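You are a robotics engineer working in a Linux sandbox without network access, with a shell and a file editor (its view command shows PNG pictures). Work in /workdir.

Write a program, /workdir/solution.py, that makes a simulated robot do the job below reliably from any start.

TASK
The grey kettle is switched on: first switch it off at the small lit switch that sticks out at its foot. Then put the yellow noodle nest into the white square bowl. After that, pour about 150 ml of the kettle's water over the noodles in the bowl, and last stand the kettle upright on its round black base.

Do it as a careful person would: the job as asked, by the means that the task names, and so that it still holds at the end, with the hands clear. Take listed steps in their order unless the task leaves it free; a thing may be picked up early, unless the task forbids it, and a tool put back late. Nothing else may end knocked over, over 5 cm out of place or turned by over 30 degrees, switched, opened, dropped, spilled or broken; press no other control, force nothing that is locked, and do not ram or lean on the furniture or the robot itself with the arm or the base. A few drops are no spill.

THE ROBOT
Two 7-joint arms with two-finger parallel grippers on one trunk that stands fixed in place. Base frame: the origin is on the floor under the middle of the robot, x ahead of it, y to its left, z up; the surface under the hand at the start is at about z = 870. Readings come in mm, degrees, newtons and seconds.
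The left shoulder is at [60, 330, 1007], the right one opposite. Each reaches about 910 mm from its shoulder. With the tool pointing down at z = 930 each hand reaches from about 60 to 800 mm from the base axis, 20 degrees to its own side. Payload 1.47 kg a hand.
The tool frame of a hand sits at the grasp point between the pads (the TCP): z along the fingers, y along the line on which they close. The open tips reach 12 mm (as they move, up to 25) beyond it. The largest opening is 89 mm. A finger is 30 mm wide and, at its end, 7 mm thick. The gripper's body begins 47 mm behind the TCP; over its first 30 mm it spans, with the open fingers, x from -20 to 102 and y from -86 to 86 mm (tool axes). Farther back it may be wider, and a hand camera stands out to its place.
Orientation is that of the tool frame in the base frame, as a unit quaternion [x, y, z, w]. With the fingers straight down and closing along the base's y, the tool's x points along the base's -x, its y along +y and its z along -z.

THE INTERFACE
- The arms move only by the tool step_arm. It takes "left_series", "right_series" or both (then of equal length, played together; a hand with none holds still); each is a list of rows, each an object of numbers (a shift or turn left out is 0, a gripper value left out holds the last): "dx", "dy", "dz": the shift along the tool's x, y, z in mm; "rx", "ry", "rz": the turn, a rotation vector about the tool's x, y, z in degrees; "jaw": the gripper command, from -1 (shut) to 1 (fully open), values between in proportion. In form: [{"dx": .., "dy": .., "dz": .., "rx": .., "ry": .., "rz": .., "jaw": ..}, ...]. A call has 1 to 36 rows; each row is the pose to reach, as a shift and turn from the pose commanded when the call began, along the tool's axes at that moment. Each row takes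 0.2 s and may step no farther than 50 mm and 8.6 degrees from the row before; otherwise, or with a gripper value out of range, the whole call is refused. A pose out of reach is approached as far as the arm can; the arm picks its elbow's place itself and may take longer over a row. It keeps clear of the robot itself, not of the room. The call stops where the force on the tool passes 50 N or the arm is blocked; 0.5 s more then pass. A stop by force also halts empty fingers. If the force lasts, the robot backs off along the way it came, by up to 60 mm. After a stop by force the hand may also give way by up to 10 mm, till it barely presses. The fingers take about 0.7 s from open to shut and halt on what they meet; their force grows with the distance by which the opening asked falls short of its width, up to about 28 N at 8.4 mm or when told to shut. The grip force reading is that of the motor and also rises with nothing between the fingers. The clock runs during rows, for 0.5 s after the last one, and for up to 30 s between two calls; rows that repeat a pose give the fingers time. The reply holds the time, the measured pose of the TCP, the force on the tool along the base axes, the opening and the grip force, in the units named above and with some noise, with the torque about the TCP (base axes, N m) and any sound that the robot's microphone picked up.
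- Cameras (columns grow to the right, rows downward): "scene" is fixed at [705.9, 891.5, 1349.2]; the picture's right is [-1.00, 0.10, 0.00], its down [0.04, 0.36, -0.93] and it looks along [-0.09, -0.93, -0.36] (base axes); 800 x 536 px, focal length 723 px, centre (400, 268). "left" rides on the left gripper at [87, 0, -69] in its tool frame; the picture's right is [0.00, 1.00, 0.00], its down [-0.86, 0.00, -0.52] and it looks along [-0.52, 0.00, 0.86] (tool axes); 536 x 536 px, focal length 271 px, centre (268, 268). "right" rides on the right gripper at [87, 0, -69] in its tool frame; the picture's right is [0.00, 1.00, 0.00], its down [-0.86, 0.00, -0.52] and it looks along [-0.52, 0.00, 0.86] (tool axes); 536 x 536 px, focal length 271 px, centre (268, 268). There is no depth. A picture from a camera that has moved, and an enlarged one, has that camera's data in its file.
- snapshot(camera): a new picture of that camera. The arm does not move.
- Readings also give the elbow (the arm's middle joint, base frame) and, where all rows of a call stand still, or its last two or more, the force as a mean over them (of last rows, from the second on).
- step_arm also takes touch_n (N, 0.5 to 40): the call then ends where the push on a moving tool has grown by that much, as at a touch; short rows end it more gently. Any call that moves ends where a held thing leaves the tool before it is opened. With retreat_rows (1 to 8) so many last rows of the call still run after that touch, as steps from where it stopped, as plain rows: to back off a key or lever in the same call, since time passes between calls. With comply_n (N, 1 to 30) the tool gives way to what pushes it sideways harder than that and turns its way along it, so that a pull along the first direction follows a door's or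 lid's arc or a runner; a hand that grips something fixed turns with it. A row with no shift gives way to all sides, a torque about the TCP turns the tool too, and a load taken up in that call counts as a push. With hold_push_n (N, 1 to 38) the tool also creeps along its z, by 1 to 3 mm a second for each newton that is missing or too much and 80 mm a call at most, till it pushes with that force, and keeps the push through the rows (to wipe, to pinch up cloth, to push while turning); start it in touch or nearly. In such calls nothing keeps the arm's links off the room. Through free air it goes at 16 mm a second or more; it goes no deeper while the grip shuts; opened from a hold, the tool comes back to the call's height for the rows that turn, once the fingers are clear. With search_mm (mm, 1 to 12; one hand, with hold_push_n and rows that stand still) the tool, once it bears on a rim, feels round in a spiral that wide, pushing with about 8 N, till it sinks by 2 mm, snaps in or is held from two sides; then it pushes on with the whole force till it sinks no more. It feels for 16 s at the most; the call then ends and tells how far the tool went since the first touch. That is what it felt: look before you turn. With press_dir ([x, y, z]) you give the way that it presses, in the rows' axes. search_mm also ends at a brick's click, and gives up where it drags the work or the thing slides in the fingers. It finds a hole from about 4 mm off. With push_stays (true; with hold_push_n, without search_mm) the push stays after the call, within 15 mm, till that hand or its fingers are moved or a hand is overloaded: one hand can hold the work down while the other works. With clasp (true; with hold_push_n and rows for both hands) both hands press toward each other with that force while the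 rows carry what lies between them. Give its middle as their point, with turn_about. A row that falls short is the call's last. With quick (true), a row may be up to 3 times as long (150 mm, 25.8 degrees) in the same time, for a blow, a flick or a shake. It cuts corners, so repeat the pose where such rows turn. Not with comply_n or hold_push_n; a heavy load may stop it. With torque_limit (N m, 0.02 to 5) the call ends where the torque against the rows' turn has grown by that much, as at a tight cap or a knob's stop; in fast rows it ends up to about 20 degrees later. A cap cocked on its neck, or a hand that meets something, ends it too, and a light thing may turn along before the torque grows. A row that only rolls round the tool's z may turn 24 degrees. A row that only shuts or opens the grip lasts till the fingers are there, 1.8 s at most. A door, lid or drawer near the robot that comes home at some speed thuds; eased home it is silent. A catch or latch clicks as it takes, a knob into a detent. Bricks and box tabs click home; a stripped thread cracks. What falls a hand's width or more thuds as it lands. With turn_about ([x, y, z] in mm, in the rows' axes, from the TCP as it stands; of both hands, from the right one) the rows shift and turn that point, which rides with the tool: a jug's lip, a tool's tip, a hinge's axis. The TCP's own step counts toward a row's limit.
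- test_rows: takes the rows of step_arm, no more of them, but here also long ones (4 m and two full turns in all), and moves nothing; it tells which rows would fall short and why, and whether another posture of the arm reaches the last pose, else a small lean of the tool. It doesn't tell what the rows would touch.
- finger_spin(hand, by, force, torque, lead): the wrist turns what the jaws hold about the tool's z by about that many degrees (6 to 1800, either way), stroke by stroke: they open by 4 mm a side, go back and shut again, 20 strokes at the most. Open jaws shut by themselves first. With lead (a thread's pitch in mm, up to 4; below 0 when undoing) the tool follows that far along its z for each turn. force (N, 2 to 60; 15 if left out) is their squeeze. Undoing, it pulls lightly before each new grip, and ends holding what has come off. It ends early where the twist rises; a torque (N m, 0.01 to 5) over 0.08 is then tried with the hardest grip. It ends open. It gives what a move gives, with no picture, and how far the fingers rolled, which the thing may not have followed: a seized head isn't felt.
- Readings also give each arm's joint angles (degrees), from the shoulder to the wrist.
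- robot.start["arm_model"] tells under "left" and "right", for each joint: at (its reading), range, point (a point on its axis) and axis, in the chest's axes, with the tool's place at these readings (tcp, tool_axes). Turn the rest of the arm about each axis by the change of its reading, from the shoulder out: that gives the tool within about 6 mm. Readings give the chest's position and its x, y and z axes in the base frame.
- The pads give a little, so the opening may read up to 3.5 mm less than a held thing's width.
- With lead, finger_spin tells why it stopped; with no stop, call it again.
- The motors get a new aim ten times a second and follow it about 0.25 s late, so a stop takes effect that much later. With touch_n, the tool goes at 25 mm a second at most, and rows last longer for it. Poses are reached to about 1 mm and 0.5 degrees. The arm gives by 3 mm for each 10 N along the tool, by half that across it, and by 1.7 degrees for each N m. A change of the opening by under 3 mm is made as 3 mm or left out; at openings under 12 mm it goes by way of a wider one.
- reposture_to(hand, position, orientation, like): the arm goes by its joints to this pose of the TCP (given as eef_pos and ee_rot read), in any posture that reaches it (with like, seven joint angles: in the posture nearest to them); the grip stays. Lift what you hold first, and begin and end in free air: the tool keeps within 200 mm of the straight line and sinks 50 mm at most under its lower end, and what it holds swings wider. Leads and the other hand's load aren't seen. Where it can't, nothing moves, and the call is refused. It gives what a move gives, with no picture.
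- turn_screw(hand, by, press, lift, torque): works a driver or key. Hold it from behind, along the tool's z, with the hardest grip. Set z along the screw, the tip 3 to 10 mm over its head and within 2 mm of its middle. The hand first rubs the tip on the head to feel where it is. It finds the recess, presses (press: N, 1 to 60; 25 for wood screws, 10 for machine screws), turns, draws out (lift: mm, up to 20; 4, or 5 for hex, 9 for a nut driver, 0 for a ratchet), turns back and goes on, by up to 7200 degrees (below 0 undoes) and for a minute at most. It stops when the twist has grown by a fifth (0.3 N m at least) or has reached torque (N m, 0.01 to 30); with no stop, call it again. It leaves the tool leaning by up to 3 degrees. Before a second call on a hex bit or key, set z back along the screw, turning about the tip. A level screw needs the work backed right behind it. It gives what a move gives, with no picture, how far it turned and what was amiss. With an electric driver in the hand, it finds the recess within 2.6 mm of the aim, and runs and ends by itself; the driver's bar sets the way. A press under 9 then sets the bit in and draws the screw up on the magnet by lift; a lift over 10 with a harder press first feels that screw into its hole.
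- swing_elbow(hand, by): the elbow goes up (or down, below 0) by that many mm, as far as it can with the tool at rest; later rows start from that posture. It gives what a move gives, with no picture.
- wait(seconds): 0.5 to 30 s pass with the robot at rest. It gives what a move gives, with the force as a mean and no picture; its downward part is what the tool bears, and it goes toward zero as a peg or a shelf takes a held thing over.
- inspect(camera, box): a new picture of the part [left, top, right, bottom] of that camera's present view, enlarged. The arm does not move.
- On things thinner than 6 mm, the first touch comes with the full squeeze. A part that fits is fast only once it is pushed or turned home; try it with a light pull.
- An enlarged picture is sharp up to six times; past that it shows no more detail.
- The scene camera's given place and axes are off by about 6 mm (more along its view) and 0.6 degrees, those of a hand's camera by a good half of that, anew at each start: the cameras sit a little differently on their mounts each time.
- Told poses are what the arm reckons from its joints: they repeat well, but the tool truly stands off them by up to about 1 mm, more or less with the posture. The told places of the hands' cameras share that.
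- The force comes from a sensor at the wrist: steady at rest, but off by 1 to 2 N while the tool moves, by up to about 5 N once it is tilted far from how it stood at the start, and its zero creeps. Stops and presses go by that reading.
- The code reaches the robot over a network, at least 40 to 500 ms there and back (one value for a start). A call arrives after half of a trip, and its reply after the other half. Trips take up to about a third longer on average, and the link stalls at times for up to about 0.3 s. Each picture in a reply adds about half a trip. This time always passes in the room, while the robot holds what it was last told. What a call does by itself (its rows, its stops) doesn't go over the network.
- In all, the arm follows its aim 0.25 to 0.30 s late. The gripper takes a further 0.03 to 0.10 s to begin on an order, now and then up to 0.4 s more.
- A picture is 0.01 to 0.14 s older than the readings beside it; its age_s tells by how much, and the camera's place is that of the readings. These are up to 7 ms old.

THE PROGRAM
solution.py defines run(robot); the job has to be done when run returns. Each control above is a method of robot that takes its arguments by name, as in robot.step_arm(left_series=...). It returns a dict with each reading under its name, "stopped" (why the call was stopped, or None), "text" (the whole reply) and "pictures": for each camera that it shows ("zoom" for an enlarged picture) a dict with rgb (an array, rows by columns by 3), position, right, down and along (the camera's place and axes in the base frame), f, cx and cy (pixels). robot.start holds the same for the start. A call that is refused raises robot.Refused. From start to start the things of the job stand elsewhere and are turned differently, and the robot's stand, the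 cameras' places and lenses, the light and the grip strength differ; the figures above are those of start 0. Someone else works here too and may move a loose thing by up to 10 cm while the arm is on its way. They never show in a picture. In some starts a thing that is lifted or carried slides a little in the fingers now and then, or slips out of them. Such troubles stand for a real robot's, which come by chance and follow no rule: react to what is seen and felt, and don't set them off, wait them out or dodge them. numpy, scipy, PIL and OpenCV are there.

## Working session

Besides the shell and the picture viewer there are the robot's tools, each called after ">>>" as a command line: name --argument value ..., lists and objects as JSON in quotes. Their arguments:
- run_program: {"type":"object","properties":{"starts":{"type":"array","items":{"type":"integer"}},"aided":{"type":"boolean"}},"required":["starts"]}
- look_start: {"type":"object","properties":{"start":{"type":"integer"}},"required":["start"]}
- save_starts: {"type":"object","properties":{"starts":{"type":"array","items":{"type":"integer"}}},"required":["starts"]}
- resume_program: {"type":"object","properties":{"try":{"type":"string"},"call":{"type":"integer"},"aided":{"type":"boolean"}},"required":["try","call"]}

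Start 0 reads:
time_s: 0.0
left_eef_pos: [367.2, 136.8, 1181.3]
left_ee_rot: [0.0, 1.0, 0.0, 0.0]
left_contact_force: [0.0, 0.0, 0.0]
left_torque: [0.0, 0.0, 0.0]
left_finger_gap: 88.8
left_grasp_force: 0.1
left_joint angles: [59.5, -19.7, -20.4, 99.6, -6.8, 98.8, -140.8]
left_elbow: [48.9, 383.9, 1299.0]
right_eef_pos: [361.7, -149.9, 1209.0]
right_ee_rot: [0.001, 1.0, 0.001, -0.001]
right_contact_force: [0.0, 0.0, 0.0]
right_torque: [0.0, 0.0, 0.0]
right_finger_gap: 88.8
right_grasp_force: 0.0
right_joint angles: [64.7, -20.4, -24.2, 94.5, -8.3, 104.0, -140.1]
right_elbow: [55.0, -391.0, 1298.0]
chest position: [0.2, 0.1, 1007.0]
chest axes: [[1.0, -0.0002, 0.0], [0.0002, 1.0, 0.0], [0.0, 0.0, 1.0]]
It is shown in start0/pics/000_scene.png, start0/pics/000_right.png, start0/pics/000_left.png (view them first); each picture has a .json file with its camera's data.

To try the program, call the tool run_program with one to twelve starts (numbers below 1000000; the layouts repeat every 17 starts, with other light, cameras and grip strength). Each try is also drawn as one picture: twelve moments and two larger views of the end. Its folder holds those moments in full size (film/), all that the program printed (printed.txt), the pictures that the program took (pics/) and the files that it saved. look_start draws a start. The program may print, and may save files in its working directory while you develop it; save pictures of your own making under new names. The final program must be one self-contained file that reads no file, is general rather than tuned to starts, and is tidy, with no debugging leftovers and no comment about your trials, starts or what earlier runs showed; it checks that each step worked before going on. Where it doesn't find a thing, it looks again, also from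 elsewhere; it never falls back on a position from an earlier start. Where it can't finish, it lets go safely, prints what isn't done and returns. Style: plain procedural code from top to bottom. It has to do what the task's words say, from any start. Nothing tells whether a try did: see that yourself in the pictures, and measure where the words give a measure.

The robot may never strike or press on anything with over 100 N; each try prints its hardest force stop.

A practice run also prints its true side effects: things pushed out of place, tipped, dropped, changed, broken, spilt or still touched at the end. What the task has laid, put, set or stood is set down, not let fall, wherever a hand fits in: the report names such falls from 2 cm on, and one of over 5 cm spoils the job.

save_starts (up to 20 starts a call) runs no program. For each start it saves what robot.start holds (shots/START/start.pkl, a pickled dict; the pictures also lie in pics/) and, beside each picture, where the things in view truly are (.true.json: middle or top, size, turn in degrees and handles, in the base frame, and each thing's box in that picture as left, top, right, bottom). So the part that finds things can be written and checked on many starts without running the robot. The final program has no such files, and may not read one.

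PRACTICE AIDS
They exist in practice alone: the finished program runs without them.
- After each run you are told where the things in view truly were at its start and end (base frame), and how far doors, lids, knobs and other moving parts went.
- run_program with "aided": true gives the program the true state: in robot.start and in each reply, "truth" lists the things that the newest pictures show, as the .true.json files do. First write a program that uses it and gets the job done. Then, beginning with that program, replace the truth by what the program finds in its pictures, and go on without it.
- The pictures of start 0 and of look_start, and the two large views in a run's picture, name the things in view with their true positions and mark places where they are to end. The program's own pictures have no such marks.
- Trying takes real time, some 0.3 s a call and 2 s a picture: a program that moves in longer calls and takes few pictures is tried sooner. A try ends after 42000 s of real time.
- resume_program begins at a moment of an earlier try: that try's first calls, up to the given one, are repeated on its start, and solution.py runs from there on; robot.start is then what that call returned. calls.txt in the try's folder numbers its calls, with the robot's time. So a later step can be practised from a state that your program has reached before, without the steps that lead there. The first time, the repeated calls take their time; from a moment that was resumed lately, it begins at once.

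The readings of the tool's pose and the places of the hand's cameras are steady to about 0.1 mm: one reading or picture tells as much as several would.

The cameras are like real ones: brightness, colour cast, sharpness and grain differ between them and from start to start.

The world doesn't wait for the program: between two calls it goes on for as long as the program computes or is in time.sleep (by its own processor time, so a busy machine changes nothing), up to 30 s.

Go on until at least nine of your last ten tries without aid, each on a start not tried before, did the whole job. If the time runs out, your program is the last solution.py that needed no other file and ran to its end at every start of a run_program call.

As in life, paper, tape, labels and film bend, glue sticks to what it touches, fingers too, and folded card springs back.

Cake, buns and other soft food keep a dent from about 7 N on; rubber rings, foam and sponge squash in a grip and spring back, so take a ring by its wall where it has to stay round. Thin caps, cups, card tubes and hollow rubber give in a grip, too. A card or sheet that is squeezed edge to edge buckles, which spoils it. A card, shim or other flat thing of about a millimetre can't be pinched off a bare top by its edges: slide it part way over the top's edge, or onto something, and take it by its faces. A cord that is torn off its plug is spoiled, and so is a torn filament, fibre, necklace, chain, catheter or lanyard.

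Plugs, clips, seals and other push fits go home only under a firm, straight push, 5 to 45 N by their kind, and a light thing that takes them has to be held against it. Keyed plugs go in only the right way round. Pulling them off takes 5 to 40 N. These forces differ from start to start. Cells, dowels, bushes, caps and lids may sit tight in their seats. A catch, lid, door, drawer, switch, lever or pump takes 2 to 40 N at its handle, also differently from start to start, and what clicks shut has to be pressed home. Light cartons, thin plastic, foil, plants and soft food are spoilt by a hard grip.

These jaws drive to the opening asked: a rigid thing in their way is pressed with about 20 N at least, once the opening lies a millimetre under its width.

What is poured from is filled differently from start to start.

```bash
cd /workdir; ls -laR . | head -50; cat start0/pics/*.json; nproc; free -g; python3 -c "import cv2, scipy, numpy; print(cv2.__version__, scipy.__version__, numpy.__version__)"
```

```text
.:
total 16
drwxr-xr-x  4 agent agent 4096 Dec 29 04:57 .
drwxr-xr-x 22 root  root  4096 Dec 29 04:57 ..
drwxr-xr-x  2 agent agent 4096 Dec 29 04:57 pics
drwxr-xr-x  3 agent agent 4096 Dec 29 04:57 start0

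./pics:
total 8
drwxr-xr-x 2 agent agent 4096 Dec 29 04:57 .
drwxr-xr-x 4 agent agent 4096 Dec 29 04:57 ..

./start0:
total 12
drwxr-xr-x 3 agent agent 4096 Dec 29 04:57 .
drwxr-xr-x 4 agent agent 4096 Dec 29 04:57 ..
drwxr-xr-x 2 agent agent 4096 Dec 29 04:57 pics

./start0/pics:
total 1156
drwxr-xr-x 2 agent agent   4096 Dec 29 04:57 .
drwxr-xr-x 3 agent agent   4096 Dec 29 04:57 ..
-rw-r--r-- 1 agent agent    192 Jan  1  1970 000_left.json
-rw-r--r-- 1 agent agent 297038 Jan  1  1970 000_left.png
-rw-r--r-- 1 agent agent    195 Jan  1  1970 000_right.json
-rw-r--r-- 1 agent agent 353795 Jan  1  1970 000_right.png
-rw-r--r-- 1 agent agent    195 Jan  1  1970 000_scene.json
-rw-r--r-- 1 agent agent 506491 Jan  1  1970 000_scene.png
{"position": [280.4, 137.5, 1250.6], "right": [0.0012, 1.0, -0.0004], "down": [0.856, -0.0008, 0.5171], "along": [0.5171, -0.001, -0.856], "f": 271.2, "cx": 268.0, "cy": 268.0, "age_s": 0.022}{"position": [274.2, -149.4, 1277.9], "right": [0.0027, 1.0, 0.0007], "down": [0.8565, -0.0027, 0.5162], "along": [0.5162, -0.0007, -0.8565], "f": 271.2, "cx": 268.0, "cy": 268.0, "age_s": 0.037}{"position": [705.9, 891.5, 1349.2], "right": [-0.9953, 0.0965, 0.0], "down": [0.035, 0.3609, -0.9319], "along": [-0.0899, -0.9276, -0.3626], "f": 723.1, "cx": 400.0, "cy": 268.0, "age_s": 0.044}2
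               total        used        free      shared  buff/cache   available
Mem:               3           0           3           0           0           3
Swap:              0           0           0
4.12.0 1.16.1 2.3.5
```

View /workdir/start0/pics/000_scene.png

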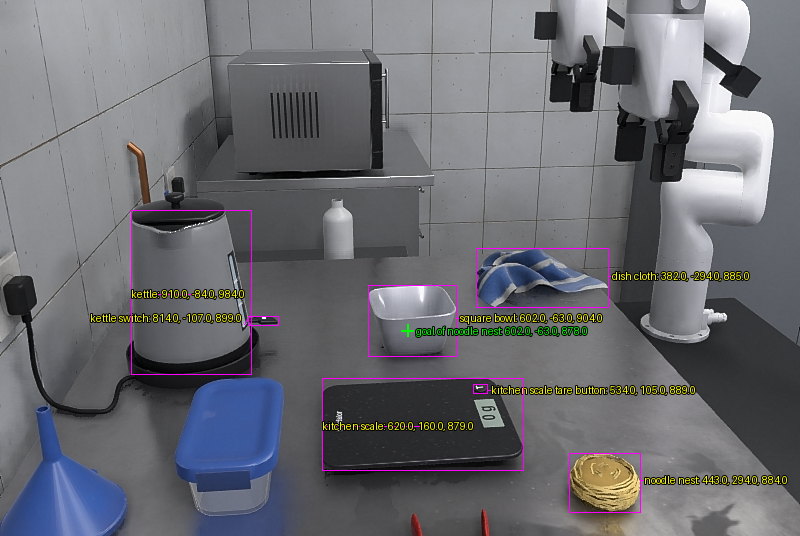

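View /workdir/start0/pics/000_left.png

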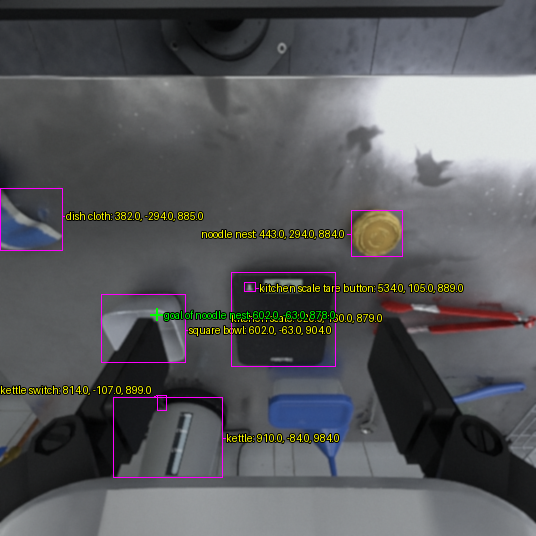

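View /workdir/start0/pics/000_right.png

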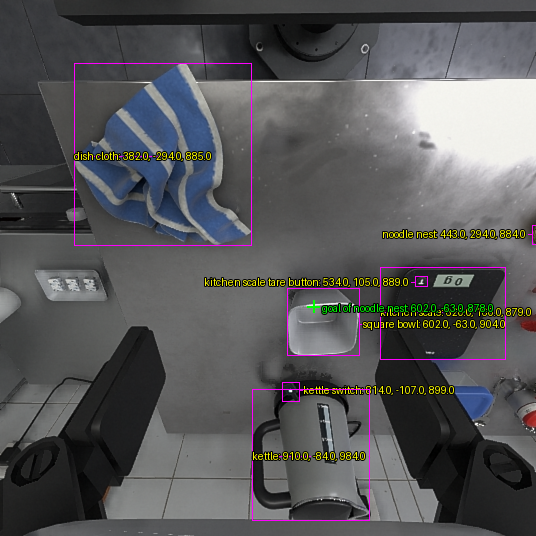

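>>> save_starts --starts '[0,1,2,3,4,5,6,7,8,9,10,11,12,13,14,15,16]'

```text
shots/0: start.pkl, pics/000_scene.true.json, pics/000_right.true.json, pics/000_left.true.json
shots/1: start.pkl, pics/000_scene.true.json, pics/000_right.true.json, pics/000_left.true.json
shots/2: start.pkl, pics/000_scene.true.json, pics/000_right.true.json, pics/000_left.true.json
shots/3: start.pkl, pics/000_scene.true.json, pics/000_right.true.json, pics/000_left.true.json
shots/4: start.pkl, pics/000_scene.true.json, pics/000_right.true.json, pics/000_left.true.json
shots/5: start.pkl, pics/000_scene.true.json, pics/000_right.true.json, pics/000_left.true.json
shots/6: start.pkl, pics/000_scene.true.json, pics/000_right.true.json, pics/000_left.true.json
shots/7: start.pkl, pics/000_scene.true.json, pics/000_right.true.json, pics/000_left.true.json
shots/8: start.pkl, pics/000_scene.true.json, pics/000_right.true.json, pics/000_left.true.json
shots/9: start.pkl, pics/000_scene.true.json, pics/000_right.true.json, pics/000_left.true.json
shots/10: start.pkl, pics/000_scene.true.json, pics/000_right.true.json, pics/000_left.true.json
shots/11: start.pkl, pics/000_scene.true.json, pics/000_right.true.json, pics/000_left.true.json
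shots/12: start.pkl, pics/000_scene.true.json, pics/000_right.true.json, pics/000_left.true.json
shots/13: start.pkl, pics/000_scene.true.json, pics/000_right.true.json, pics/000_left.true.json
shots/14: start.pkl, pics/000_scene.true.json, pics/000_right.true.json, pics/000_left.true.json
shots/15: start.pkl, pics/000_scene.true.json, pics/000_right.true.json, pics/000_left.true.json
shots/16: start.pkl, pics/000_scene.true.json, pics/000_right.true.json, pics/000_left.true.json
```

```bash
cd /workdir; ls -R shots/0; cat shots/0/pics/000_scene.true.json; echo; cat shots/0/pics/000_right.true.json; python3 -c "
import pickle
s=pickle.load(open('shots/0/start.pkl','rb'))
for k,v in s.items():
    if k=='pictures':
        for c,p in v.items(): print(c,{a:(b if a!='rgb' else b.shape) for a,b in p.items()})
    else: print(k,':',v)
"
```

```text
shots/0:
pics
start.pkl

shots/0/pics:
000_left.json
000_left.png
000_left.true.json
000_right.json
000_right.png
000_right.true.json
000_scene.json
000_scene.png
000_scene.true.json
{"time_s": 0.0, "things": [{"name": "kettle switch", "centre": [814.0, -107.0, 899.0], "handles": [[809.0, -110.0, 901.0]], "moves": "turns", "axis": [0.5, -0.87, 0.0], "pivot": [847.0, -88.0, 908.0], "now": 14.0, "shut_open": [0.0, 14.0], "box": [248, 316, 278, 325]}, {"name": "noodle nest", "centre": [443.0, 294.0, 884.0], "size": [64.0, 64.0, 28.0], "yaw": 33.0, "tilt": 0, "foot_top_z": [870.0, 898.0], "box": [569, 453, 640, 512]}, {"name": "square bowl", "centre": [602.0, -63.0, 904.0], "size": [116.0, 116.0, 69.0], "yaw": 5.0, "tilt": 0, "foot_top_z": [870.0, 939.0], "box": [368, 285, 456, 356]}, {"name": "kettle", "centre": [910.0, -84.0, 984.0], "size": [219.0, 156.0, 196.0], "yaw": -90.0, "tilt": 0, "foot_top_z": [886.0, 1082.0], "handles": [[910.0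, -177.0, 999.0]], "box": [131, 210, 251, 374]}, {"name": "kitchen scale tare button", "centre": [534.0, 105.0, 889.0], "handles": [[534.0, 105.0, 891.0]], "moves": "slides", "axis": [0.0, 0.0, -1.0], "now": -0.0, "shut_open": [0.0, 2.0], "box": [473, 384, 487, 393]}, {"name": "dish cloth", "centre": [382.0, -294.0, 885.0], "corners": [[454.0, -330.0, 874.0], [451.0, -181.0, 871.0], [234.0, -252.0, 866.0], [347.0, -424.0, 873.0]], "top_z": 924.0, "own_corners": [[451.0, -181.0, 871.0], [454.0, -330.0, 874.0], [345.0, -387.0, 872.0], [234.0, -252.0, 866.0]], "lies_open": 0.4, "box": [476, 248, 608, 307]}, {"name": "kitchen scale", "centre": [620.0, 160.0, 879.0], "size": [170.0, 220.0, 18.0], "yaw": -90.0, "tilt": 0, "foot_top_z": [870.0, 888.0], "box": [322, 378, 523, 470]}]}
{"time_s": 0.0, "things": [{"name": "kettle switch", "centre": [814.0, -107.0, 899.0], "handles": [[809.0, -110.0, 901.0]], "moves": "turns", "axis": [0.5, -0.87, 0.0], "pivot": [847.0, -88.0, 908.0], "now": 14.0, "shut_open": [0.0, 14.0], "box": [282, 382, 299, 401]}, {"name": "noodle nest", "centre": [443.0, 294.0, 884.0], "size": [64.0, 64.0, 28.0], "yaw": 33.0, "tilt": 0, "foot_top_z": [870.0, 898.0], "box": [532, 225, 536, 244]}, {"name": "square bowl", "centre": [602.0, -63.0, 904.0], "size": [116.0, 116.0, 69.0], "yaw": 5.0, "tilt": 0, "foot_top_z": [870.0, 939.0], "box": [287, 288, 359, 355]}, {"name": "kettle", "centre": [910.0, -84.0, 984.0], "size": [219.0, 156.0, 196.0], "yaw": -90.0, "tilt": 0, "foot_top_z": [886.0, 1082.0], "handles": [[910.0, -177.0, 999.0]], "box": [252, 389, 369, 520]}, {"name": "kitchen scale tare button", "centre": [534.0, 105.0, 889.0], "handles": [[534.0, 105.0, 891.0]], "moves": "slides", "axis": [0.0, 0.0, -1.0], "now": -0.0, "shut_open": [0.0, 2.0], "box": [415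, 276, 427, 286]}, {"name": "dish cloth", "centre": [382.0, -294.0, 885.0], "corners": [[454.0, -330.0, 874.0], [451.0, -181.0, 871.0], [234.0, -252.0, 866.0], [347.0, -424.0, 873.0]], "top_z": 924.0, "own_corners": [[451.0, -181.0, 871.0], [454.0, -330.0, 874.0], [345.0, -387.0, 872.0], [234.0, -252.0, 866.0]], "lies_open": 0.4, "box": [74, 63, 251, 245]}, {"name": "kitchen scale", "centre": [620.0, 160.0, 879.0], "size": [170.0, 220.0, 18.0], "yaw": -90.0, "tilt": 0, "foot_top_z": [870.0, 888.0], "box": [380, 267, 505, 359]}]}stopped : None
text : time_s: 0.0
left_eef_pos: [367.2, 136.8, 1181.3]
left_ee_rot: [0.0, 1.0, 0.0, 0.0]
left_contact_force: [0.0, 0.0, 0.0]
left_torque: [0.0, 0.0, 0.0]
left_finger_gap: 88.8
left_grasp_force: 0.1
left_joint angles: [59.5, -19.7, -20.4, 99.6, -6.8, 98.8, -140.8]
left_elbow: [48.9, 383.9, 1299.0]
right_eef_pos: [361.7, -149.9, 1209.0]
right_ee_rot: [0.001, 1.0, 0.001, -0.001]
right_contact_force: [0.0, 0.0, 0.0]
right_torque: [0.0, 0.0, 0.0]
right_finger_gap: 88.8
right_grasp_force: 0.0
right_joint angles: [64.7, -20.4, -24.2, 94.5, -8.3, 104.0, -140.1]
right_elbow: [55.0, -391.0, 1298.0]
chest position: [0.2, 0.1, 1007.0]
chest axes: [[1.0, -0.0002, 0.0], [0.0002, 1.0, 0.0], [0.0, 0.0, 1.0]]
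time_s : 0.0
left_eef_pos : [367.2, 136.8, 1181.3]
left_ee_rot : [0.0, 1.0, 0.0, 0.0]
left_contact_force : [0.0, 0.0, 0.0]
left_torque : [0.0, 0.0, 0.0]
left_finger_gap : 88.8
left_grasp_force : 0.1
left_joint angles : [59.5, -19.7, -20.4, 99.6, -6.8, 98.8, -140.8]
left_elbow : [48.9, 383.9, 1299.0]
right_eef_pos : [361.7, -149.9, 1209.0]
right_ee_rot : [0.001, 1.0, 0.001, -0.001]
right_contact_force : [0.0, 0.0, 0.0]
right_torque : [0.0, 0.0, 0.0]
right_finger_gap : 88.8
right_grasp_force : 0.0
right_joint angles : [64.7, -20.4, -24.2, 94.5, -8.3, 104.0, -140.1]
right_elbow : [55.0, -391.0, 1298.0]
chest position : [0.2, 0.1, 1007.0]
chest axes : [[1.0, -0.0002, 0.0], [0.0002, 1.0, 0.0], [0.0, 0.0, 1.0]]
scene {'position': array([ 705.9,  891.5, 1349.2]), 'right': array([-0.9953,  0.0965,  0.    ]), 'down': array([ 0.035 ,  0.3609, -0.9319]), 'along': array([-0.0899, -0.9276, -0.3626]), 'f': 723.1, 'cx': 400.0, 'cy': 268.0, 'age_s': 0.044, 'rgb': (536, 800, 3)}
right {'position': array([ 274.2, -149.4, 1277.9]), 'right': array([2.7e-03, 1.0e+00, 7.0e-04]), 'down': array([ 0.8565, -0.0027,  0.5162]), 'along': array([ 5.162e-01, -7.000e-04, -8.565e-01]), 'f': 271.2, 'cx': 268.0, 'cy': 268.0, 'age_s': 0.037, 'rgb': (536, 536, 3)}
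left {'position': array([ 280.4,  137.5, 1250.6]), 'right': array([ 1.2e-03,  1.0e+00, -4.0e-04]), 'down': array([ 8.560e-01, -8.000e-04,  5.171e-01]), 'along': array([ 0.5171, -0.001 , -0.856 ]), 'f': 271.2, 'cx': 268.0, 'cy': 268.0, 'age_s': 0.022, 'rgb': (536, 536, 3)}
arm_model : {'left': {'at': [59.53, -19.65, -20.37, 99.61, -6.81, 98.84, -140.81], 'range': [[-175.0, 175.0], [-116.0, 118.0], [-175.0, 175.0], [-3.0, 181.0], [-175.0, 175.0], [-95.0, 178.0], [-175.0, 175.0]], 'point': [[60.0, 330.0, 0.0], [60.0, 330.0, 0.0], [10.0, 414.9, 275.9], [49.3, 384.2, 292.5], [308.2, 184.9, 421.1], [308.2, 184.9, 421.1], [367.1, 136.9, 324.1]], 'axis': [[0.0, 0.0, -1.0], [0.8619, 0.5071, 0.0], [0.1705, -0.2899, -0.9418], [0.6418, 0.7579, -0.1171], [-0.7657, 0.6246, -0.1536], [0.6321, 0.7749, 0.0], [0.0001, -0.0001, 1.0]], 'slides': [False, False, False, False, False, False, False], 'tcp': [367.1, 136.9, 174.3], 'tool_axes': [[-1.0, 0.0002, 0.0001], [0.0002, 1.0, 0.0001], [-0.0001, 0.0001, -1.0]]}, 'right': {'at': [64.7, -20.37, -24.21, 94.53, -8.35, 104.02, -140.11], 'range': [[-175.0, 175.0], [-116.0, 118.0], [-175.0, 175.0], [-3.0, 181.0], [-175.0, 175.0], [-95.0, 178.0], [-175.0, 175.0]], 'point': [[60.0, -330.0, 0.0], [60.0, -330.0, 0.0], [16.4, -422.2, 274.7], [55.1, -390.8, 291.3], [303.4, -198.9, 448.8], [303.4, -198.9, 448.8], [361.7, -150.1, 351.8]], 'axis': [[0.0, 0.0, 1.0], [-0.9041, 0.4273, 0.0], [-0.1488, -0.3147, 0.9374], [-0.6603, 0.7373, 0.1428], [0.7456, 0.6207, 0.2425], [-0.6402, 0.7682, 0.0019], [-0.001, 0.0016, -1.0]], 'slides': [False, False, False, False, False, False, False], 'tcp': [361.6, -149.8, 202.0], 'tool_axes': [[-1.0, 0.0014, 0.001], [0.0014, 1.0, 0.0016], [-0.001, 0.0016, -1.0]]}}
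```

```bash
cd /workdir; cat > summ.py <<'E'
import pickle,json,glob,numpy as np
for i in range(17):
    s=pickle.load(open(f'shots/{i}/start.pkl','rb'))
    T={}
    for c in ('scene','left','right'):
        for t in json.load(open(f'shots/{i}/pics/000_{c}.true.json'))['things']:
            T.setdefault(t['name'],t)
    print('---',i,s['left_eef_pos'],s['right_eef_pos'],s['chest position'],'scene',s['pictures']['scene']['position'],s['pictures']['scene']['along'])
    for n,t in T.items():
        print('   ',n,{k:v for k,v in t.items() if k not in('name','box','corners','own_corners','moves','tilt')})
E
python3 summ.py
python3 -c "
from PIL import Image
for k,(a,b) in enumerate([(0,6),(6,12),(12,17)]):
    im=Image.new('RGB',(1600,536*3))
    for j,i in enumerate(range(a,b)):
        im.paste(Image.open(f'shots/{i}/pics/000_scene.png'),((j%2)*800,(j//2)*536))
    im.save(f'pics/sheet{k}.png')
"
```

```text
--- 0 [367.2, 136.8, 1181.3] [361.7, -149.9, 1209.0] [0.2, 0.1, 1007.0] scene [ 705.9  891.5 1349.2] [-0.0899 -0.9276 -0.3626]
    kettle switch {'centre': [814.0, -107.0, 899.0], 'handles': [[809.0, -110.0, 901.0]], 'axis': [0.5, -0.87, 0.0], 'pivot': [847.0, -88.0, 908.0], 'now': 14.0, 'shut_open': [0.0, 14.0]}
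    noodle nest {'centre': [443.0, 294.0, 884.0], 'size': [64.0, 64.0, 28.0], 'yaw': 33.0, 'foot_top_z': [870.0, 898.0]}
    square bowl {'centre': [602.0, -63.0, 904.0], 'size': [116.0, 116.0, 69.0], 'yaw': 5.0, 'foot_top_z': [870.0, 939.0]}
    kettle {'centre': [910.0, -84.0, 984.0], 'size': [219.0, 156.0, 196.0], 'yaw': -90.0, 'foot_top_z': [886.0, 1082.0], 'handles': [[910.0, -177.0, 999.0]]}
    kitchen scale tare button {'centre': [534.0, 105.0, 889.0], 'handles': [[534.0, 105.0, 891.0]], 'axis': [0.0, 0.0, -1.0], 'now': -0.0, 'shut_open': [0.0, 2.0]}
    dish cloth {'centre': [382.0, -294.0, 885.0], 'top_z': 924.0, 'lies_open': 0.4}
    kitchen scale {'centre': [620.0, 160.0, 879.0], 'size': [170.0, 220.0, 18.0], 'yaw': -90.0, 'foot_top_z': [870.0, 888.0]}
--- 1 [349.3, 176.8, 1208.5] [359.7, -154.0, 1250.5] [0.0, 0.1, 1007.0] scene [ 854.9 1296.9 1502.9] [-0.2068 -0.9147 -0.3472]
    kettle switch {'centre': [814.0, -107.0, 899.0], 'handles': [[809.0, -110.0, 901.0]], 'axis': [0.5, -0.87, 0.0], 'pivot': [847.0, -88.0, 908.0], 'now': 14.0, 'shut_open': [0.0, 14.0]}
    noodle nest {'centre': [334.0, 357.0, 884.0], 'size': [64.0, 64.0, 28.0], 'yaw': -137.0, 'foot_top_z': [870.0, 898.0]}
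    square bowl {'centre': [613.0, -20.0, 904.0], 'size': [116.0, 116.0, 69.0], 'yaw': 168.0, 'foot_top_z': [870.0, 939.0]}
    kettle {'centre': [910.0, -84.0, 984.0], 'size': [219.0, 156.0, 196.0], 'yaw': -90.0, 'foot_top_z': [886.0, 1082.0], 'handles': [[910.0, -177.0, 999.0]]}
    kitchen scale tare button {'centre': [534.0, 105.0, 889.0], 'handles': [[534.0, 105.0, 891.0]], 'axis': [0.0, 0.0, -1.0], 'now': -0.0, 'shut_open': [0.0, 2.0]}
    dish cloth {'centre': [382.0, -294.0, 885.0], 'top_z': 924.0, 'lies_open': 0.4}
    kitchen scale {'centre': [620.0, 160.0, 879.0], 'size': [170.0, 220.0, 18.0], 'yaw': -90.0, 'foot_top_z': [870.0, 888.0]}
--- 2 [305.3, 97.6, 1256.0] [363.3, -147.3, 1182.7] [0.1, -0.3, 1007.2] scene [ 760.4  873.1 1357.2] [-0.2123 -0.9168 -0.3383]
    kettle switch {'centre': [764.0, -57.0, 899.0], 'handles': [[759.0, -60.0, 901.0]], 'axis': [0.5, -0.87, 0.0], 'pivot': [797.0, -38.0, 908.0], 'now': 14.0, 'shut_open': [0.0, 14.0]}
    noodle nest {'centre': [344.0, 252.0, 884.0], 'size': [64.0, 64.0, 28.0], 'yaw': -33.0, 'foot_top_z': [870.0, 898.0]}
    square bowl {'centre': [606.0, -128.0, 904.0], 'size': [116.0, 116.0, 69.0], 'yaw': 115.0, 'foot_top_z': [870.0, 939.0]}
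    kettle {'centre': [860.0, -34.0, 984.0], 'size': [219.0, 156.0, 196.0], 'yaw': -90.0, 'foot_top_z': [886.0, 1082.0], 'handles': [[860.0, -127.0, 999.0]]}
    dish cloth {'centre': [332.0, -244.0, 885.0], 'top_z': 924.0, 'lies_open': 0.4}
    kitchen scale tare button {'centre': [484.0, 155.0, 889.0], 'handles': [[484.0, 155.0, 891.0]], 'axis': [0.0, 0.0, -1.0], 'now': -0.0, 'shut_open': [0.0, 2.0]}
--- 3 [386.2, 64.5, 1172.3] [330.3, -210.5, 1265.1] [-0.1, 0.0, 1006.7] scene [ 542.5  721.5 1334.1] [-0.0144 -0.9439 -0.3298]
    kettle switch {'centre': [764.0, -157.0, 899.0], 'handles': [[759.0, -160.0, 901.0]], 'axis': [0.5, -0.87, 0.0], 'pivot': [797.0, -138.0, 908.0], 'now': 14.0, 'shut_open': [0.0, 14.0]}
    noodle nest {'centre': [376.0, 50.0, 884.0], 'size': [64.0, 64.0, 28.0], 'yaw': -86.0, 'foot_top_z': [870.0, 898.0]}
    square bowl {'centre': [460.0, -82.0, 904.0], 'size': [116.0, 116.0, 69.0], 'yaw': 170.0, 'foot_top_z': [870.0, 939.0]}
    kettle {'centre': [860.0, -134.0, 984.0], 'size': [219.0, 156.0, 196.0], 'yaw': -90.0, 'foot_top_z': [886.0, 1082.0], 'handles': [[860.0, -227.0, 999.0]]}
    kitchen scale tare button {'centre': [484.0, 55.0, 889.0], 'handles': [[484.0, 55.0, 891.0]], 'axis': [0.0, 0.0, -1.0], 'now': -0.0, 'shut_open': [0.0, 2.0]}
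    kitchen scale {'centre': [570.0, 110.0, 879.0], 'size': [170.0, 220.0, 18.0], 'yaw': -90.0, 'foot_top_z': [870.0, 888.0]}
    dish cloth {'centre': [332.0, -344.0, 885.0], 'top_z': 924.0, 'lies_open': 0.4}
--- 4 [366.4, 138.1, 1240.8] [353.0, -167.7, 1193.9] [0.1, 0.2, 1007.0] scene [ 269.6 -804.1 1299. ] [ 0.3374  0.902  -0.2695]
    kettle switch {'centre': [764.0, -57.0, 899.0], 'handles': [[759.0, -60.0, 901.0]], 'axis': [0.5, -0.87, 0.0], 'pivot': [797.0, -38.0, 908.0], 'now': 14.0, 'shut_open': [0.0, 14.0]}
    noodle nest {'centre': [231.0, 19.0, 884.0], 'size': [64.0, 64.0, 28.0], 'yaw': -68.0, 'foot_top_z': [870.0, 898.0]}
    square bowl {'centre': [545.0, -51.0, 904.0], 'size': [116.0, 116.0, 69.0], 'yaw': -158.0, 'foot_top_z': [870.0, 939.0]}
    kettle {'centre': [860.0, -33.0, 984.0], 'size': [219.0, 156.0, 196.0], 'yaw': -90.0, 'foot_top_z': [886.0, 1082.0], 'handles': [[860.0, -127.0, 999.0]]}
    dish cloth {'centre': [333.0, -244.0, 885.0], 'top_z': 924.0, 'lies_open': 0.4}
    kitchen scale tare button {'centre': [484.0, 155.0, 889.0], 'handles': [[484.0, 155.0, 891.0]], 'axis': [0.0, 0.0, -1.0], 'now': -0.0, 'shut_open': [0.0, 2.0]}
    kitchen scale {'centre': [570.0, 210.0, 879.0], 'size': [170.0, 220.0, 18.0], 'yaw': -90.0, 'foot_top_z': [870.0, 888.0]}
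--- 5 [287.8, 140.6, 1272.6] [358.8, -156.7, 1173.8] [-0.1, 0.1, 1007.0] scene [ 808.2 -666.9 1401.2] [-0.2341  0.8646 -0.4446]
    kettle switch {'centre': [764.0, -57.0, 899.0], 'handles': [[759.0, -60.0, 901.0]], 'axis': [0.5, -0.87, 0.0], 'pivot': [797.0, -38.0, 908.0], 'now': 14.0, 'shut_open': [0.0, 14.0]}
    noodle nest {'centre': [474.0, 370.0, 884.0], 'size': [64.0, 64.0, 28.0], 'yaw': -163.0, 'foot_top_z': [870.0, 898.0]}
    square bowl {'centre': [590.0, -140.0, 904.0], 'size': [116.0, 116.0, 69.0], 'yaw': -139.0, 'foot_top_z': [870.0, 939.0]}
    kettle {'centre': [860.0, -34.0, 984.0], 'size': [219.0, 156.0, 196.0], 'yaw': -90.0, 'foot_top_z': [886.0, 1082.0], 'handles': [[860.0, -127.0, 999.0]]}
    dish cloth {'centre': [332.0, -244.0, 885.0], 'top_z': 924.0, 'lies_open': 0.4}
    kitchen scale tare button {'centre': [484.0, 155.0, 889.0], 'handles': [[484.0, 155.0, 891.0]], 'axis': [0.0, 0.0, -1.0], 'now': -0.0, 'shut_open': [0.0, 2.0]}
--- 6 [304.8, 97.4, 1266.4] [353.2, -169.3, 1198.9] [0.1, 0.1, 1007.1] scene [ 711.5 -885.3 1307.4] [-0.0699  0.9591 -0.2742]
    kettle switch {'centre': [764.0, -157.0, 899.0], 'handles': [[759.0, -160.0, 901.0]], 'axis': [0.5, -0.87, 0.0], 'pivot': [797.0, -138.0, 908.0], 'now': 14.0, 'shut_open': [0.0, 14.0]}
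    noodle nest {'centre': [232.0, 173.0, 884.0], 'size': [64.0, 64.0, 28.0], 'yaw': -15.0, 'foot_top_z': [870.0, 898.0]}
    square bowl {'centre': [585.0, -93.0, 904.0], 'size': [116.0, 116.0, 69.0], 'yaw': -12.0, 'foot_top_z': [870.0, 939.0]}
    kettle {'centre': [860.0, -133.0, 984.0], 'size': [219.0, 156.0, 196.0], 'yaw': -90.0, 'foot_top_z': [886.0, 1082.0], 'handles': [[860.0, -227.0, 999.0]]}
    dish cloth {'centre': [333.0, -344.0, 885.0], 'top_z': 924.0, 'lies_open': 0.4}
    kitchen scale tare button {'centre': [484.0, 55.0, 889.0], 'handles': [[484.0, 55.0, 891.0]], 'axis': [0.0, 0.0, -1.0], 'now': -0.0, 'shut_open': [0.0, 2.0]}
--- 7 [308.1, 88.3, 1278.7] [323.2, -220.8, 1256.5] [-0.2, -0.1, 1007.0] scene [  638.  -1129.5  1492.2] [-0.02    0.9252 -0.3789]
    kettle switch {'centre': [764.0, -107.0, 899.0], 'handles': [[759.0, -110.0, 901.0]], 'axis': [0.5, -0.87, 0.0], 'pivot': [797.0, -88.0, 908.0], 'now': 14.0, 'shut_open': [0.0, 14.0]}
    noodle nest {'centre': [385.0, 218.0, 884.0], 'size': [64.0, 64.0, 28.0], 'yaw': 113.0, 'foot_top_z': [870.0, 898.0]}
    square bowl {'centre': [555.0, -163.0, 904.0], 'size': [116.0, 116.0, 69.0], 'yaw': -116.0, 'foot_top_z': [870.0, 939.0]}
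    kettle {'centre': [860.0, -84.0, 984.0], 'size': [219.0, 156.0, 196.0], 'yaw': -90.0, 'foot_top_z': [886.0, 1082.0], 'handles': [[860.0, -177.0, 999.0]]}
    dish cloth {'centre': [332.0, -294.0, 885.0], 'top_z': 924.0, 'lies_open': 0.4}
    kitchen scale tare button {'centre': [484.0, 105.0, 889.0], 'handles': [[484.0, 105.0, 891.0]], 'axis': [0.0, 0.0, -1.0], 'now': -0.0, 'shut_open': [0.0, 2.0]}
--- 8 [307.5, 90.2, 1279.0] [348.4, -177.6, 1194.8] [0.2, -0.0, 1007.1] scene [ 652.5  737.6 1406.5] [-0.0864 -0.91   -0.4056]
    kettle switch {'centre': [764.0, -7.0, 899.0], 'handles': [[759.0, -10.0, 901.0]], 'axis': [0.5, -0.87, 0.0], 'pivot': [797.0, 12.0, 908.0], 'now': 14.0, 'shut_open': [0.0, 14.0]}
    noodle nest {'centre': [331.0, 110.0, 884.0], 'size': [64.0, 64.0, 28.0], 'yaw': 107.0, 'foot_top_z': [870.0, 898.0]}
    square bowl {'centre': [510.0, -173.0, 904.0], 'size': [116.0, 116.0, 69.0], 'yaw': -132.0, 'foot_top_z': [870.0, 939.0]}
    kettle {'centre': [860.0, 17.0, 984.0], 'size': [219.0, 156.0, 196.0], 'yaw': -90.0, 'foot_top_z': [886.0, 1082.0], 'handles': [[860.0, -77.0, 999.0]]}
    dish cloth {'centre': [333.0, -194.0, 885.0], 'top_z': 924.0, 'lies_open': 0.4}
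    kitchen scale tare button {'centre': [484.0, 205.0, 889.0], 'handles': [[484.0, 205.0, 891.0]], 'axis': [0.0, 0.0, -1.0], 'now': -0.0, 'shut_open': [0.0, 2.0]}
--- 9 [356.9, 161.4, 1175.6] [351.0, -174.3, 1247.6] [0.0, 0.1, 1007.0] scene [ 751.  -778.4 1398.2] [-0.1692  0.9068 -0.3861]
    kettle switch {'centre': [764.0, -7.0, 899.0], 'handles': [[759.0, -10.0, 901.0]], 'axis': [0.5, -0.87, 0.0], 'pivot': [797.0, 12.0, 908.0], 'now': 14.0, 'shut_open': [0.0, 14.0]}
    noodle nest {'centre': [272.0, 41.0, 884.0], 'size': [64.0, 64.0, 28.0], 'yaw': 121.0, 'foot_top_z': [870.0, 898.0]}
    square bowl {'centre': [521.0, -77.0, 904.0], 'size': [116.0, 116.0, 69.0], 'yaw': 159.0, 'foot_top_z': [870.0, 939.0]}
    kettle {'centre': [860.0, 17.0, 984.0], 'size': [219.0, 156.0, 196.0], 'yaw': -90.0, 'foot_top_z': [886.0, 1082.0], 'handles': [[860.0, -77.0, 999.0]]}
    kitchen scale tare button {'centre': [484.0, 205.0, 889.0], 'handles': [[484.0, 205.0, 891.0]], 'axis': [0.0, 0.0, -1.0], 'now': -0.0, 'shut_open': [0.0, 2.0]}
    dish cloth {'centre': [333.0, -194.0, 885.0], 'top_z': 924.0, 'lies_open': 0.4}
    kitchen scale {'centre': [570.0, 260.0, 879.0], 'size': [170.0, 220.0, 18.0], 'yaw': -90.0, 'foot_top_z': [870.0, 888.0]}
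--- 10 [298.8, 115.2, 1270.7] [340.2, -193.2, 1194.7] [-0.1, 0.1, 1007.2] scene [ 130.7 -670.9 1363.6] [ 0.5463  0.7602 -0.3515]
    kettle switch {'centre': [764.0, -57.0, 899.0], 'handles': [[759.0, -60.0, 901.0]], 'axis': [0.5, -0.87, 0.0], 'pivot': [797.0, -38.0, 908.0], 'now': 14.0, 'shut_open': [0.0, 14.0]}
    noodle nest {'centre': [348.0, 64.0, 884.0], 'size': [64.0, 64.0, 28.0], 'yaw': 147.0, 'foot_top_z': [870.0, 898.0]}
    square bowl {'centre': [644.0, -59.0, 904.0], 'size': [116.0, 116.0, 69.0], 'yaw': -62.0, 'foot_top_z': [870.0, 939.0]}
    kettle {'centre': [860.0, -34.0, 984.0], 'size': [219.0, 156.0, 196.0], 'yaw': -90.0, 'foot_top_z': [886.0, 1082.0], 'handles': [[860.0, -127.0, 999.0]]}
    dish cloth {'centre': [332.0, -244.0, 885.0], 'top_z': 924.0, 'lies_open': 0.4}
    kitchen scale tare button {'centre': [484.0, 155.0, 889.0], 'handles': [[484.0, 155.0, 891.0]], 'axis': [0.0, 0.0, -1.0], 'now': -0.0, 'shut_open': [0.0, 2.0]}
--- 11 [366.3, 138.5, 1241.9] [355.6, -163.7, 1205.0] [-0.0, 0.2, 1006.9] scene [ 380.6 -753.1 1346.5] [ 0.2337  0.9142 -0.331 ]
    kettle switch {'centre': [764.0, -7.0, 899.0], 'handles': [[759.0, -10.0, 901.0]], 'axis': [0.5, -0.87, 0.0], 'pivot': [797.0, 12.0, 908.0], 'now': 14.0, 'shut_open': [0.0, 14.0]}
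    noodle nest {'centre': [383.0, 101.0, 884.0], 'size': [64.0, 64.0, 28.0], 'yaw': 29.0, 'foot_top_z': [870.0, 898.0]}
    square bowl {'centre': [503.0, -62.0, 904.0], 'size': [116.0, 116.0, 69.0], 'yaw': 173.0, 'foot_top_z': [870.0, 939.0]}
    kettle {'centre': [860.0, 16.0, 984.0], 'size': [219.0, 156.0, 196.0], 'yaw': -90.0, 'foot_top_z': [886.0, 1082.0], 'handles': [[860.0, -77.0, 999.0]]}
    dish cloth {'centre': [332.0, -194.0, 885.0], 'top_z': 924.0, 'lies_open': 0.4}
    kitchen scale tare button {'centre': [484.0, 205.0, 889.0], 'handles': [[484.0, 205.0, 891.0]], 'axis': [0.0, 0.0, -1.0], 'now': -0.0, 'shut_open': [0.0, 2.0]}
    kitchen scale {'centre': [570.0, 260.0, 879.0], 'size': [170.0, 220.0, 18.0], 'yaw': -90.0, 'foot_top_z': [870.0, 888.0]}
--- 12 [365.1, 141.6, 1213.9] [321.8, -221.8, 1259.3] [0.0, 0.1, 1007.0] scene [ 633.8 1133.5 1492.3] [-0.0762 -0.9353 -0.3455]
    kettle switch {'centre': [764.0, -107.0, 899.0], 'handles': [[759.0, -110.0, 901.0]], 'axis': [0.5, -0.87, 0.0], 'pivot': [797.0, -88.0, 908.0], 'now': 14.0, 'shut_open': [0.0, 14.0]}
    noodle nest {'centre': [239.0, 129.0, 884.0], 'size': [64.0, 64.0, 28.0], 'yaw': -179.0, 'foot_top_z': [870.0, 898.0]}
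    square bowl {'centre': [622.0, -159.0, 904.0], 'size': [116.0, 116.0, 69.0], 'yaw': 60.0, 'foot_top_z': [870.0, 939.0]}
    kettle {'centre': [860.0, -84.0, 984.0], 'size': [219.0, 156.0, 196.0], 'yaw': -90.0, 'foot_top_z': [886.0, 1082.0], 'handles': [[860.0, -177.0, 999.0]]}
    kitchen scale tare button {'centre': [484.0, 105.0, 889.0], 'handles': [[484.0, 105.0, 891.0]], 'axis': [0.0, 0.0, -1.0], 'now': -0.0, 'shut_open': [0.0, 2.0]}
    dish cloth {'centre': [332.0, -294.0, 885.0], 'top_z': 924.0, 'lies_open': 0.4}
    kitchen scale {'centre': [570.0, 160.0, 879.0], 'size': [170.0, 220.0, 18.0], 'yaw': -90.0, 'foot_top_z': [870.0, 888.0]}
--- 13 [363.0, 144.8, 1186.8] [343.0, -188.7, 1233.4] [0.1, 0.2, 1006.9] scene [  52.1 -636.3 1210.2] [ 0.627   0.7584 -0.1779]
    kettle switch {'centre': [764.0, -57.0, 899.0], 'handles': [[759.0, -60.0, 901.0]], 'axis': [0.5, -0.87, 0.0], 'pivot': [797.0, -38.0, 908.0], 'now': 14.0, 'shut_open': [0.0, 14.0]}
    noodle nest {'centre': [328.0, 94.0, 884.0], 'size': [64.0, 64.0, 28.0], 'yaw': 80.0, 'foot_top_z': [870.0, 898.0]}
    square bowl {'centre': [586.0, -6.0, 904.0], 'size': [116.0, 116.0, 69.0], 'yaw': -34.0, 'foot_top_z': [870.0, 939.0]}
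    kettle {'centre': [860.0, -33.0, 984.0], 'size': [219.0, 156.0, 196.0], 'yaw': -90.0, 'foot_top_z': [886.0, 1082.0], 'handles': [[860.0, -127.0, 999.0]]}
    kitchen scale tare button {'centre': [484.0, 155.0, 889.0], 'handles': [[484.0, 155.0, 891.0]], 'axis': [0.0, 0.0, -1.0], 'now': -0.0, 'shut_open': [0.0, 2.0]}
    dish cloth {'centre': [333.0, -244.0, 885.0], 'top_z': 924.0, 'lies_open': 0.4}
    kitchen scale {'centre': [570.0, 210.0, 879.0], 'size': [170.0, 220.0, 18.0], 'yaw': -90.0, 'foot_top_z': [870.0, 888.0]}
--- 14 [351.4, 172.6, 1216.9] [351.2, -173.5, 1259.6] [-0.1, -0.1, 1007.0] scene [ 162.6 -686.  1257.7] [ 0.5193  0.8272 -0.2148]
    kettle switch {'centre': [764.0, -57.0, 899.0], 'handles': [[759.0, -60.0, 901.0]], 'axis': [0.5, -0.87, 0.0], 'pivot': [797.0, -38.0, 908.0], 'now': 14.0, 'shut_open': [0.0, 14.0]}
    noodle nest {'centre': [341.0, 151.0, 884.0], 'size': [64.0, 64.0, 28.0], 'yaw': 164.0, 'foot_top_z': [870.0, 898.0]}
    square bowl {'centre': [539.0, 48.0, 904.0], 'size': [116.0, 116.0, 69.0], 'yaw': -90.0, 'foot_top_z': [870.0, 939.0]}
    kettle {'centre': [860.0, -33.0, 984.0], 'size': [219.0, 156.0, 196.0], 'yaw': -90.0, 'foot_top_z': [886.0, 1082.0], 'handles': [[860.0, -127.0, 999.0]]}
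    kitchen scale tare button {'centre': [484.0, 155.0, 889.0], 'handles': [[484.0, 155.0, 891.0]], 'axis': [0.0, 0.0, -1.0], 'now': -0.0, 'shut_open': [0.0, 2.0]}
    dish cloth {'centre': [333.0, -244.0, 885.0], 'top_z': 924.0, 'lies_open': 0.4}
    kitchen scale {'centre': [570.0, 210.0, 879.0], 'size': [170.0, 220.0, 18.0], 'yaw': -90.0, 'foot_top_z': [870.0, 888.0]}
--- 15 [309.0, 84.8, 1271.7] [341.1, -192.9, 1256.6] [-0.0, 0.2, 1007.0] scene [ 139.3 -666.8 1332.6] [ 0.5842  0.7361 -0.3419]
    kettle switch {'centre': [764.0, -7.0, 899.0], 'handles': [[759.0, -10.0, 901.0]], 'axis': [0.5, -0.87, 0.0], 'pivot': [797.0, 12.0, 908.0], 'now': 14.0, 'shut_open': [0.0, 14.0]}
    noodle nest {'centre': [543.0, 104.0, 884.0], 'size': [64.0, 64.0, 28.0], 'yaw': 139.0, 'foot_top_z': [870.0, 898.0]}
    square bowl {'centre': [519.0, -151.0, 904.0], 'size': [116.0, 116.0, 69.0], 'yaw': 12.0, 'foot_top_z': [870.0, 939.0]}
    kettle {'centre': [860.0, 16.0, 984.0], 'size': [219.0, 156.0, 196.0], 'yaw': -90.0, 'foot_top_z': [886.0, 1082.0], 'handles': [[860.0, -77.0, 999.0]]}
    dish cloth {'centre': [332.0, -194.0, 885.0], 'top_z': 924.0, 'lies_open': 0.4}
    kitchen scale tare button {'centre': [484.0, 205.0, 889.0], 'handles': [[484.0, 205.0, 891.0]], 'axis': [0.0, 0.0, -1.0], 'now': -0.0, 'shut_open': [0.0, 2.0]}
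--- 16 [363.0, 146.4, 1241.4] [352.2, -169.9, 1260.9] [-0.0, -0.2, 1007.0] scene [ 826.8 -725.4 1447.9] [-0.2539  0.8539 -0.4542]
    kettle switch {'centre': [764.0, -107.0, 899.0], 'handles': [[759.0, -110.0, 901.0]], 'axis': [0.5, -0.87, 0.0], 'pivot': [797.0, -88.0, 908.0], 'now': 14.0, 'shut_open': [0.0, 14.0]}
    noodle nest {'centre': [274.0, 333.0, 884.0], 'size': [64.0, 64.0, 28.0], 'yaw': 156.0, 'foot_top_z': [870.0, 898.0]}
    square bowl {'centre': [528.0, -36.0, 904.0], 'size': [116.0, 116.0, 69.0], 'yaw': 155.0, 'foot_top_z': [870.0, 939.0]}
    kettle {'centre': [860.0, -84.0, 984.0], 'size': [219.0, 156.0, 196.0], 'yaw': -90.0, 'foot_top_z': [886.0, 1082.0], 'handles': [[860.0, -177.0, 999.0]]}
    kitchen scale tare button {'centre': [484.0, 105.0, 889.0], 'handles': [[484.0, 105.0, 891.0]], 'axis': [0.0, 0.0, -1.0], 'now': -0.0, 'shut_open': [0.0, 2.0]}
    dish cloth {'centre': [332.0, -294.0, 885.0], 'top_z': 924.0, 'lies_open': 0.4}
    kitchen scale {'centre': [570.0, 160.0, 879.0], 'size': [170.0, 220.0, 18.0], 'yaw': -90.0, 'foot_top_z': [870.0, 888.0]}
```

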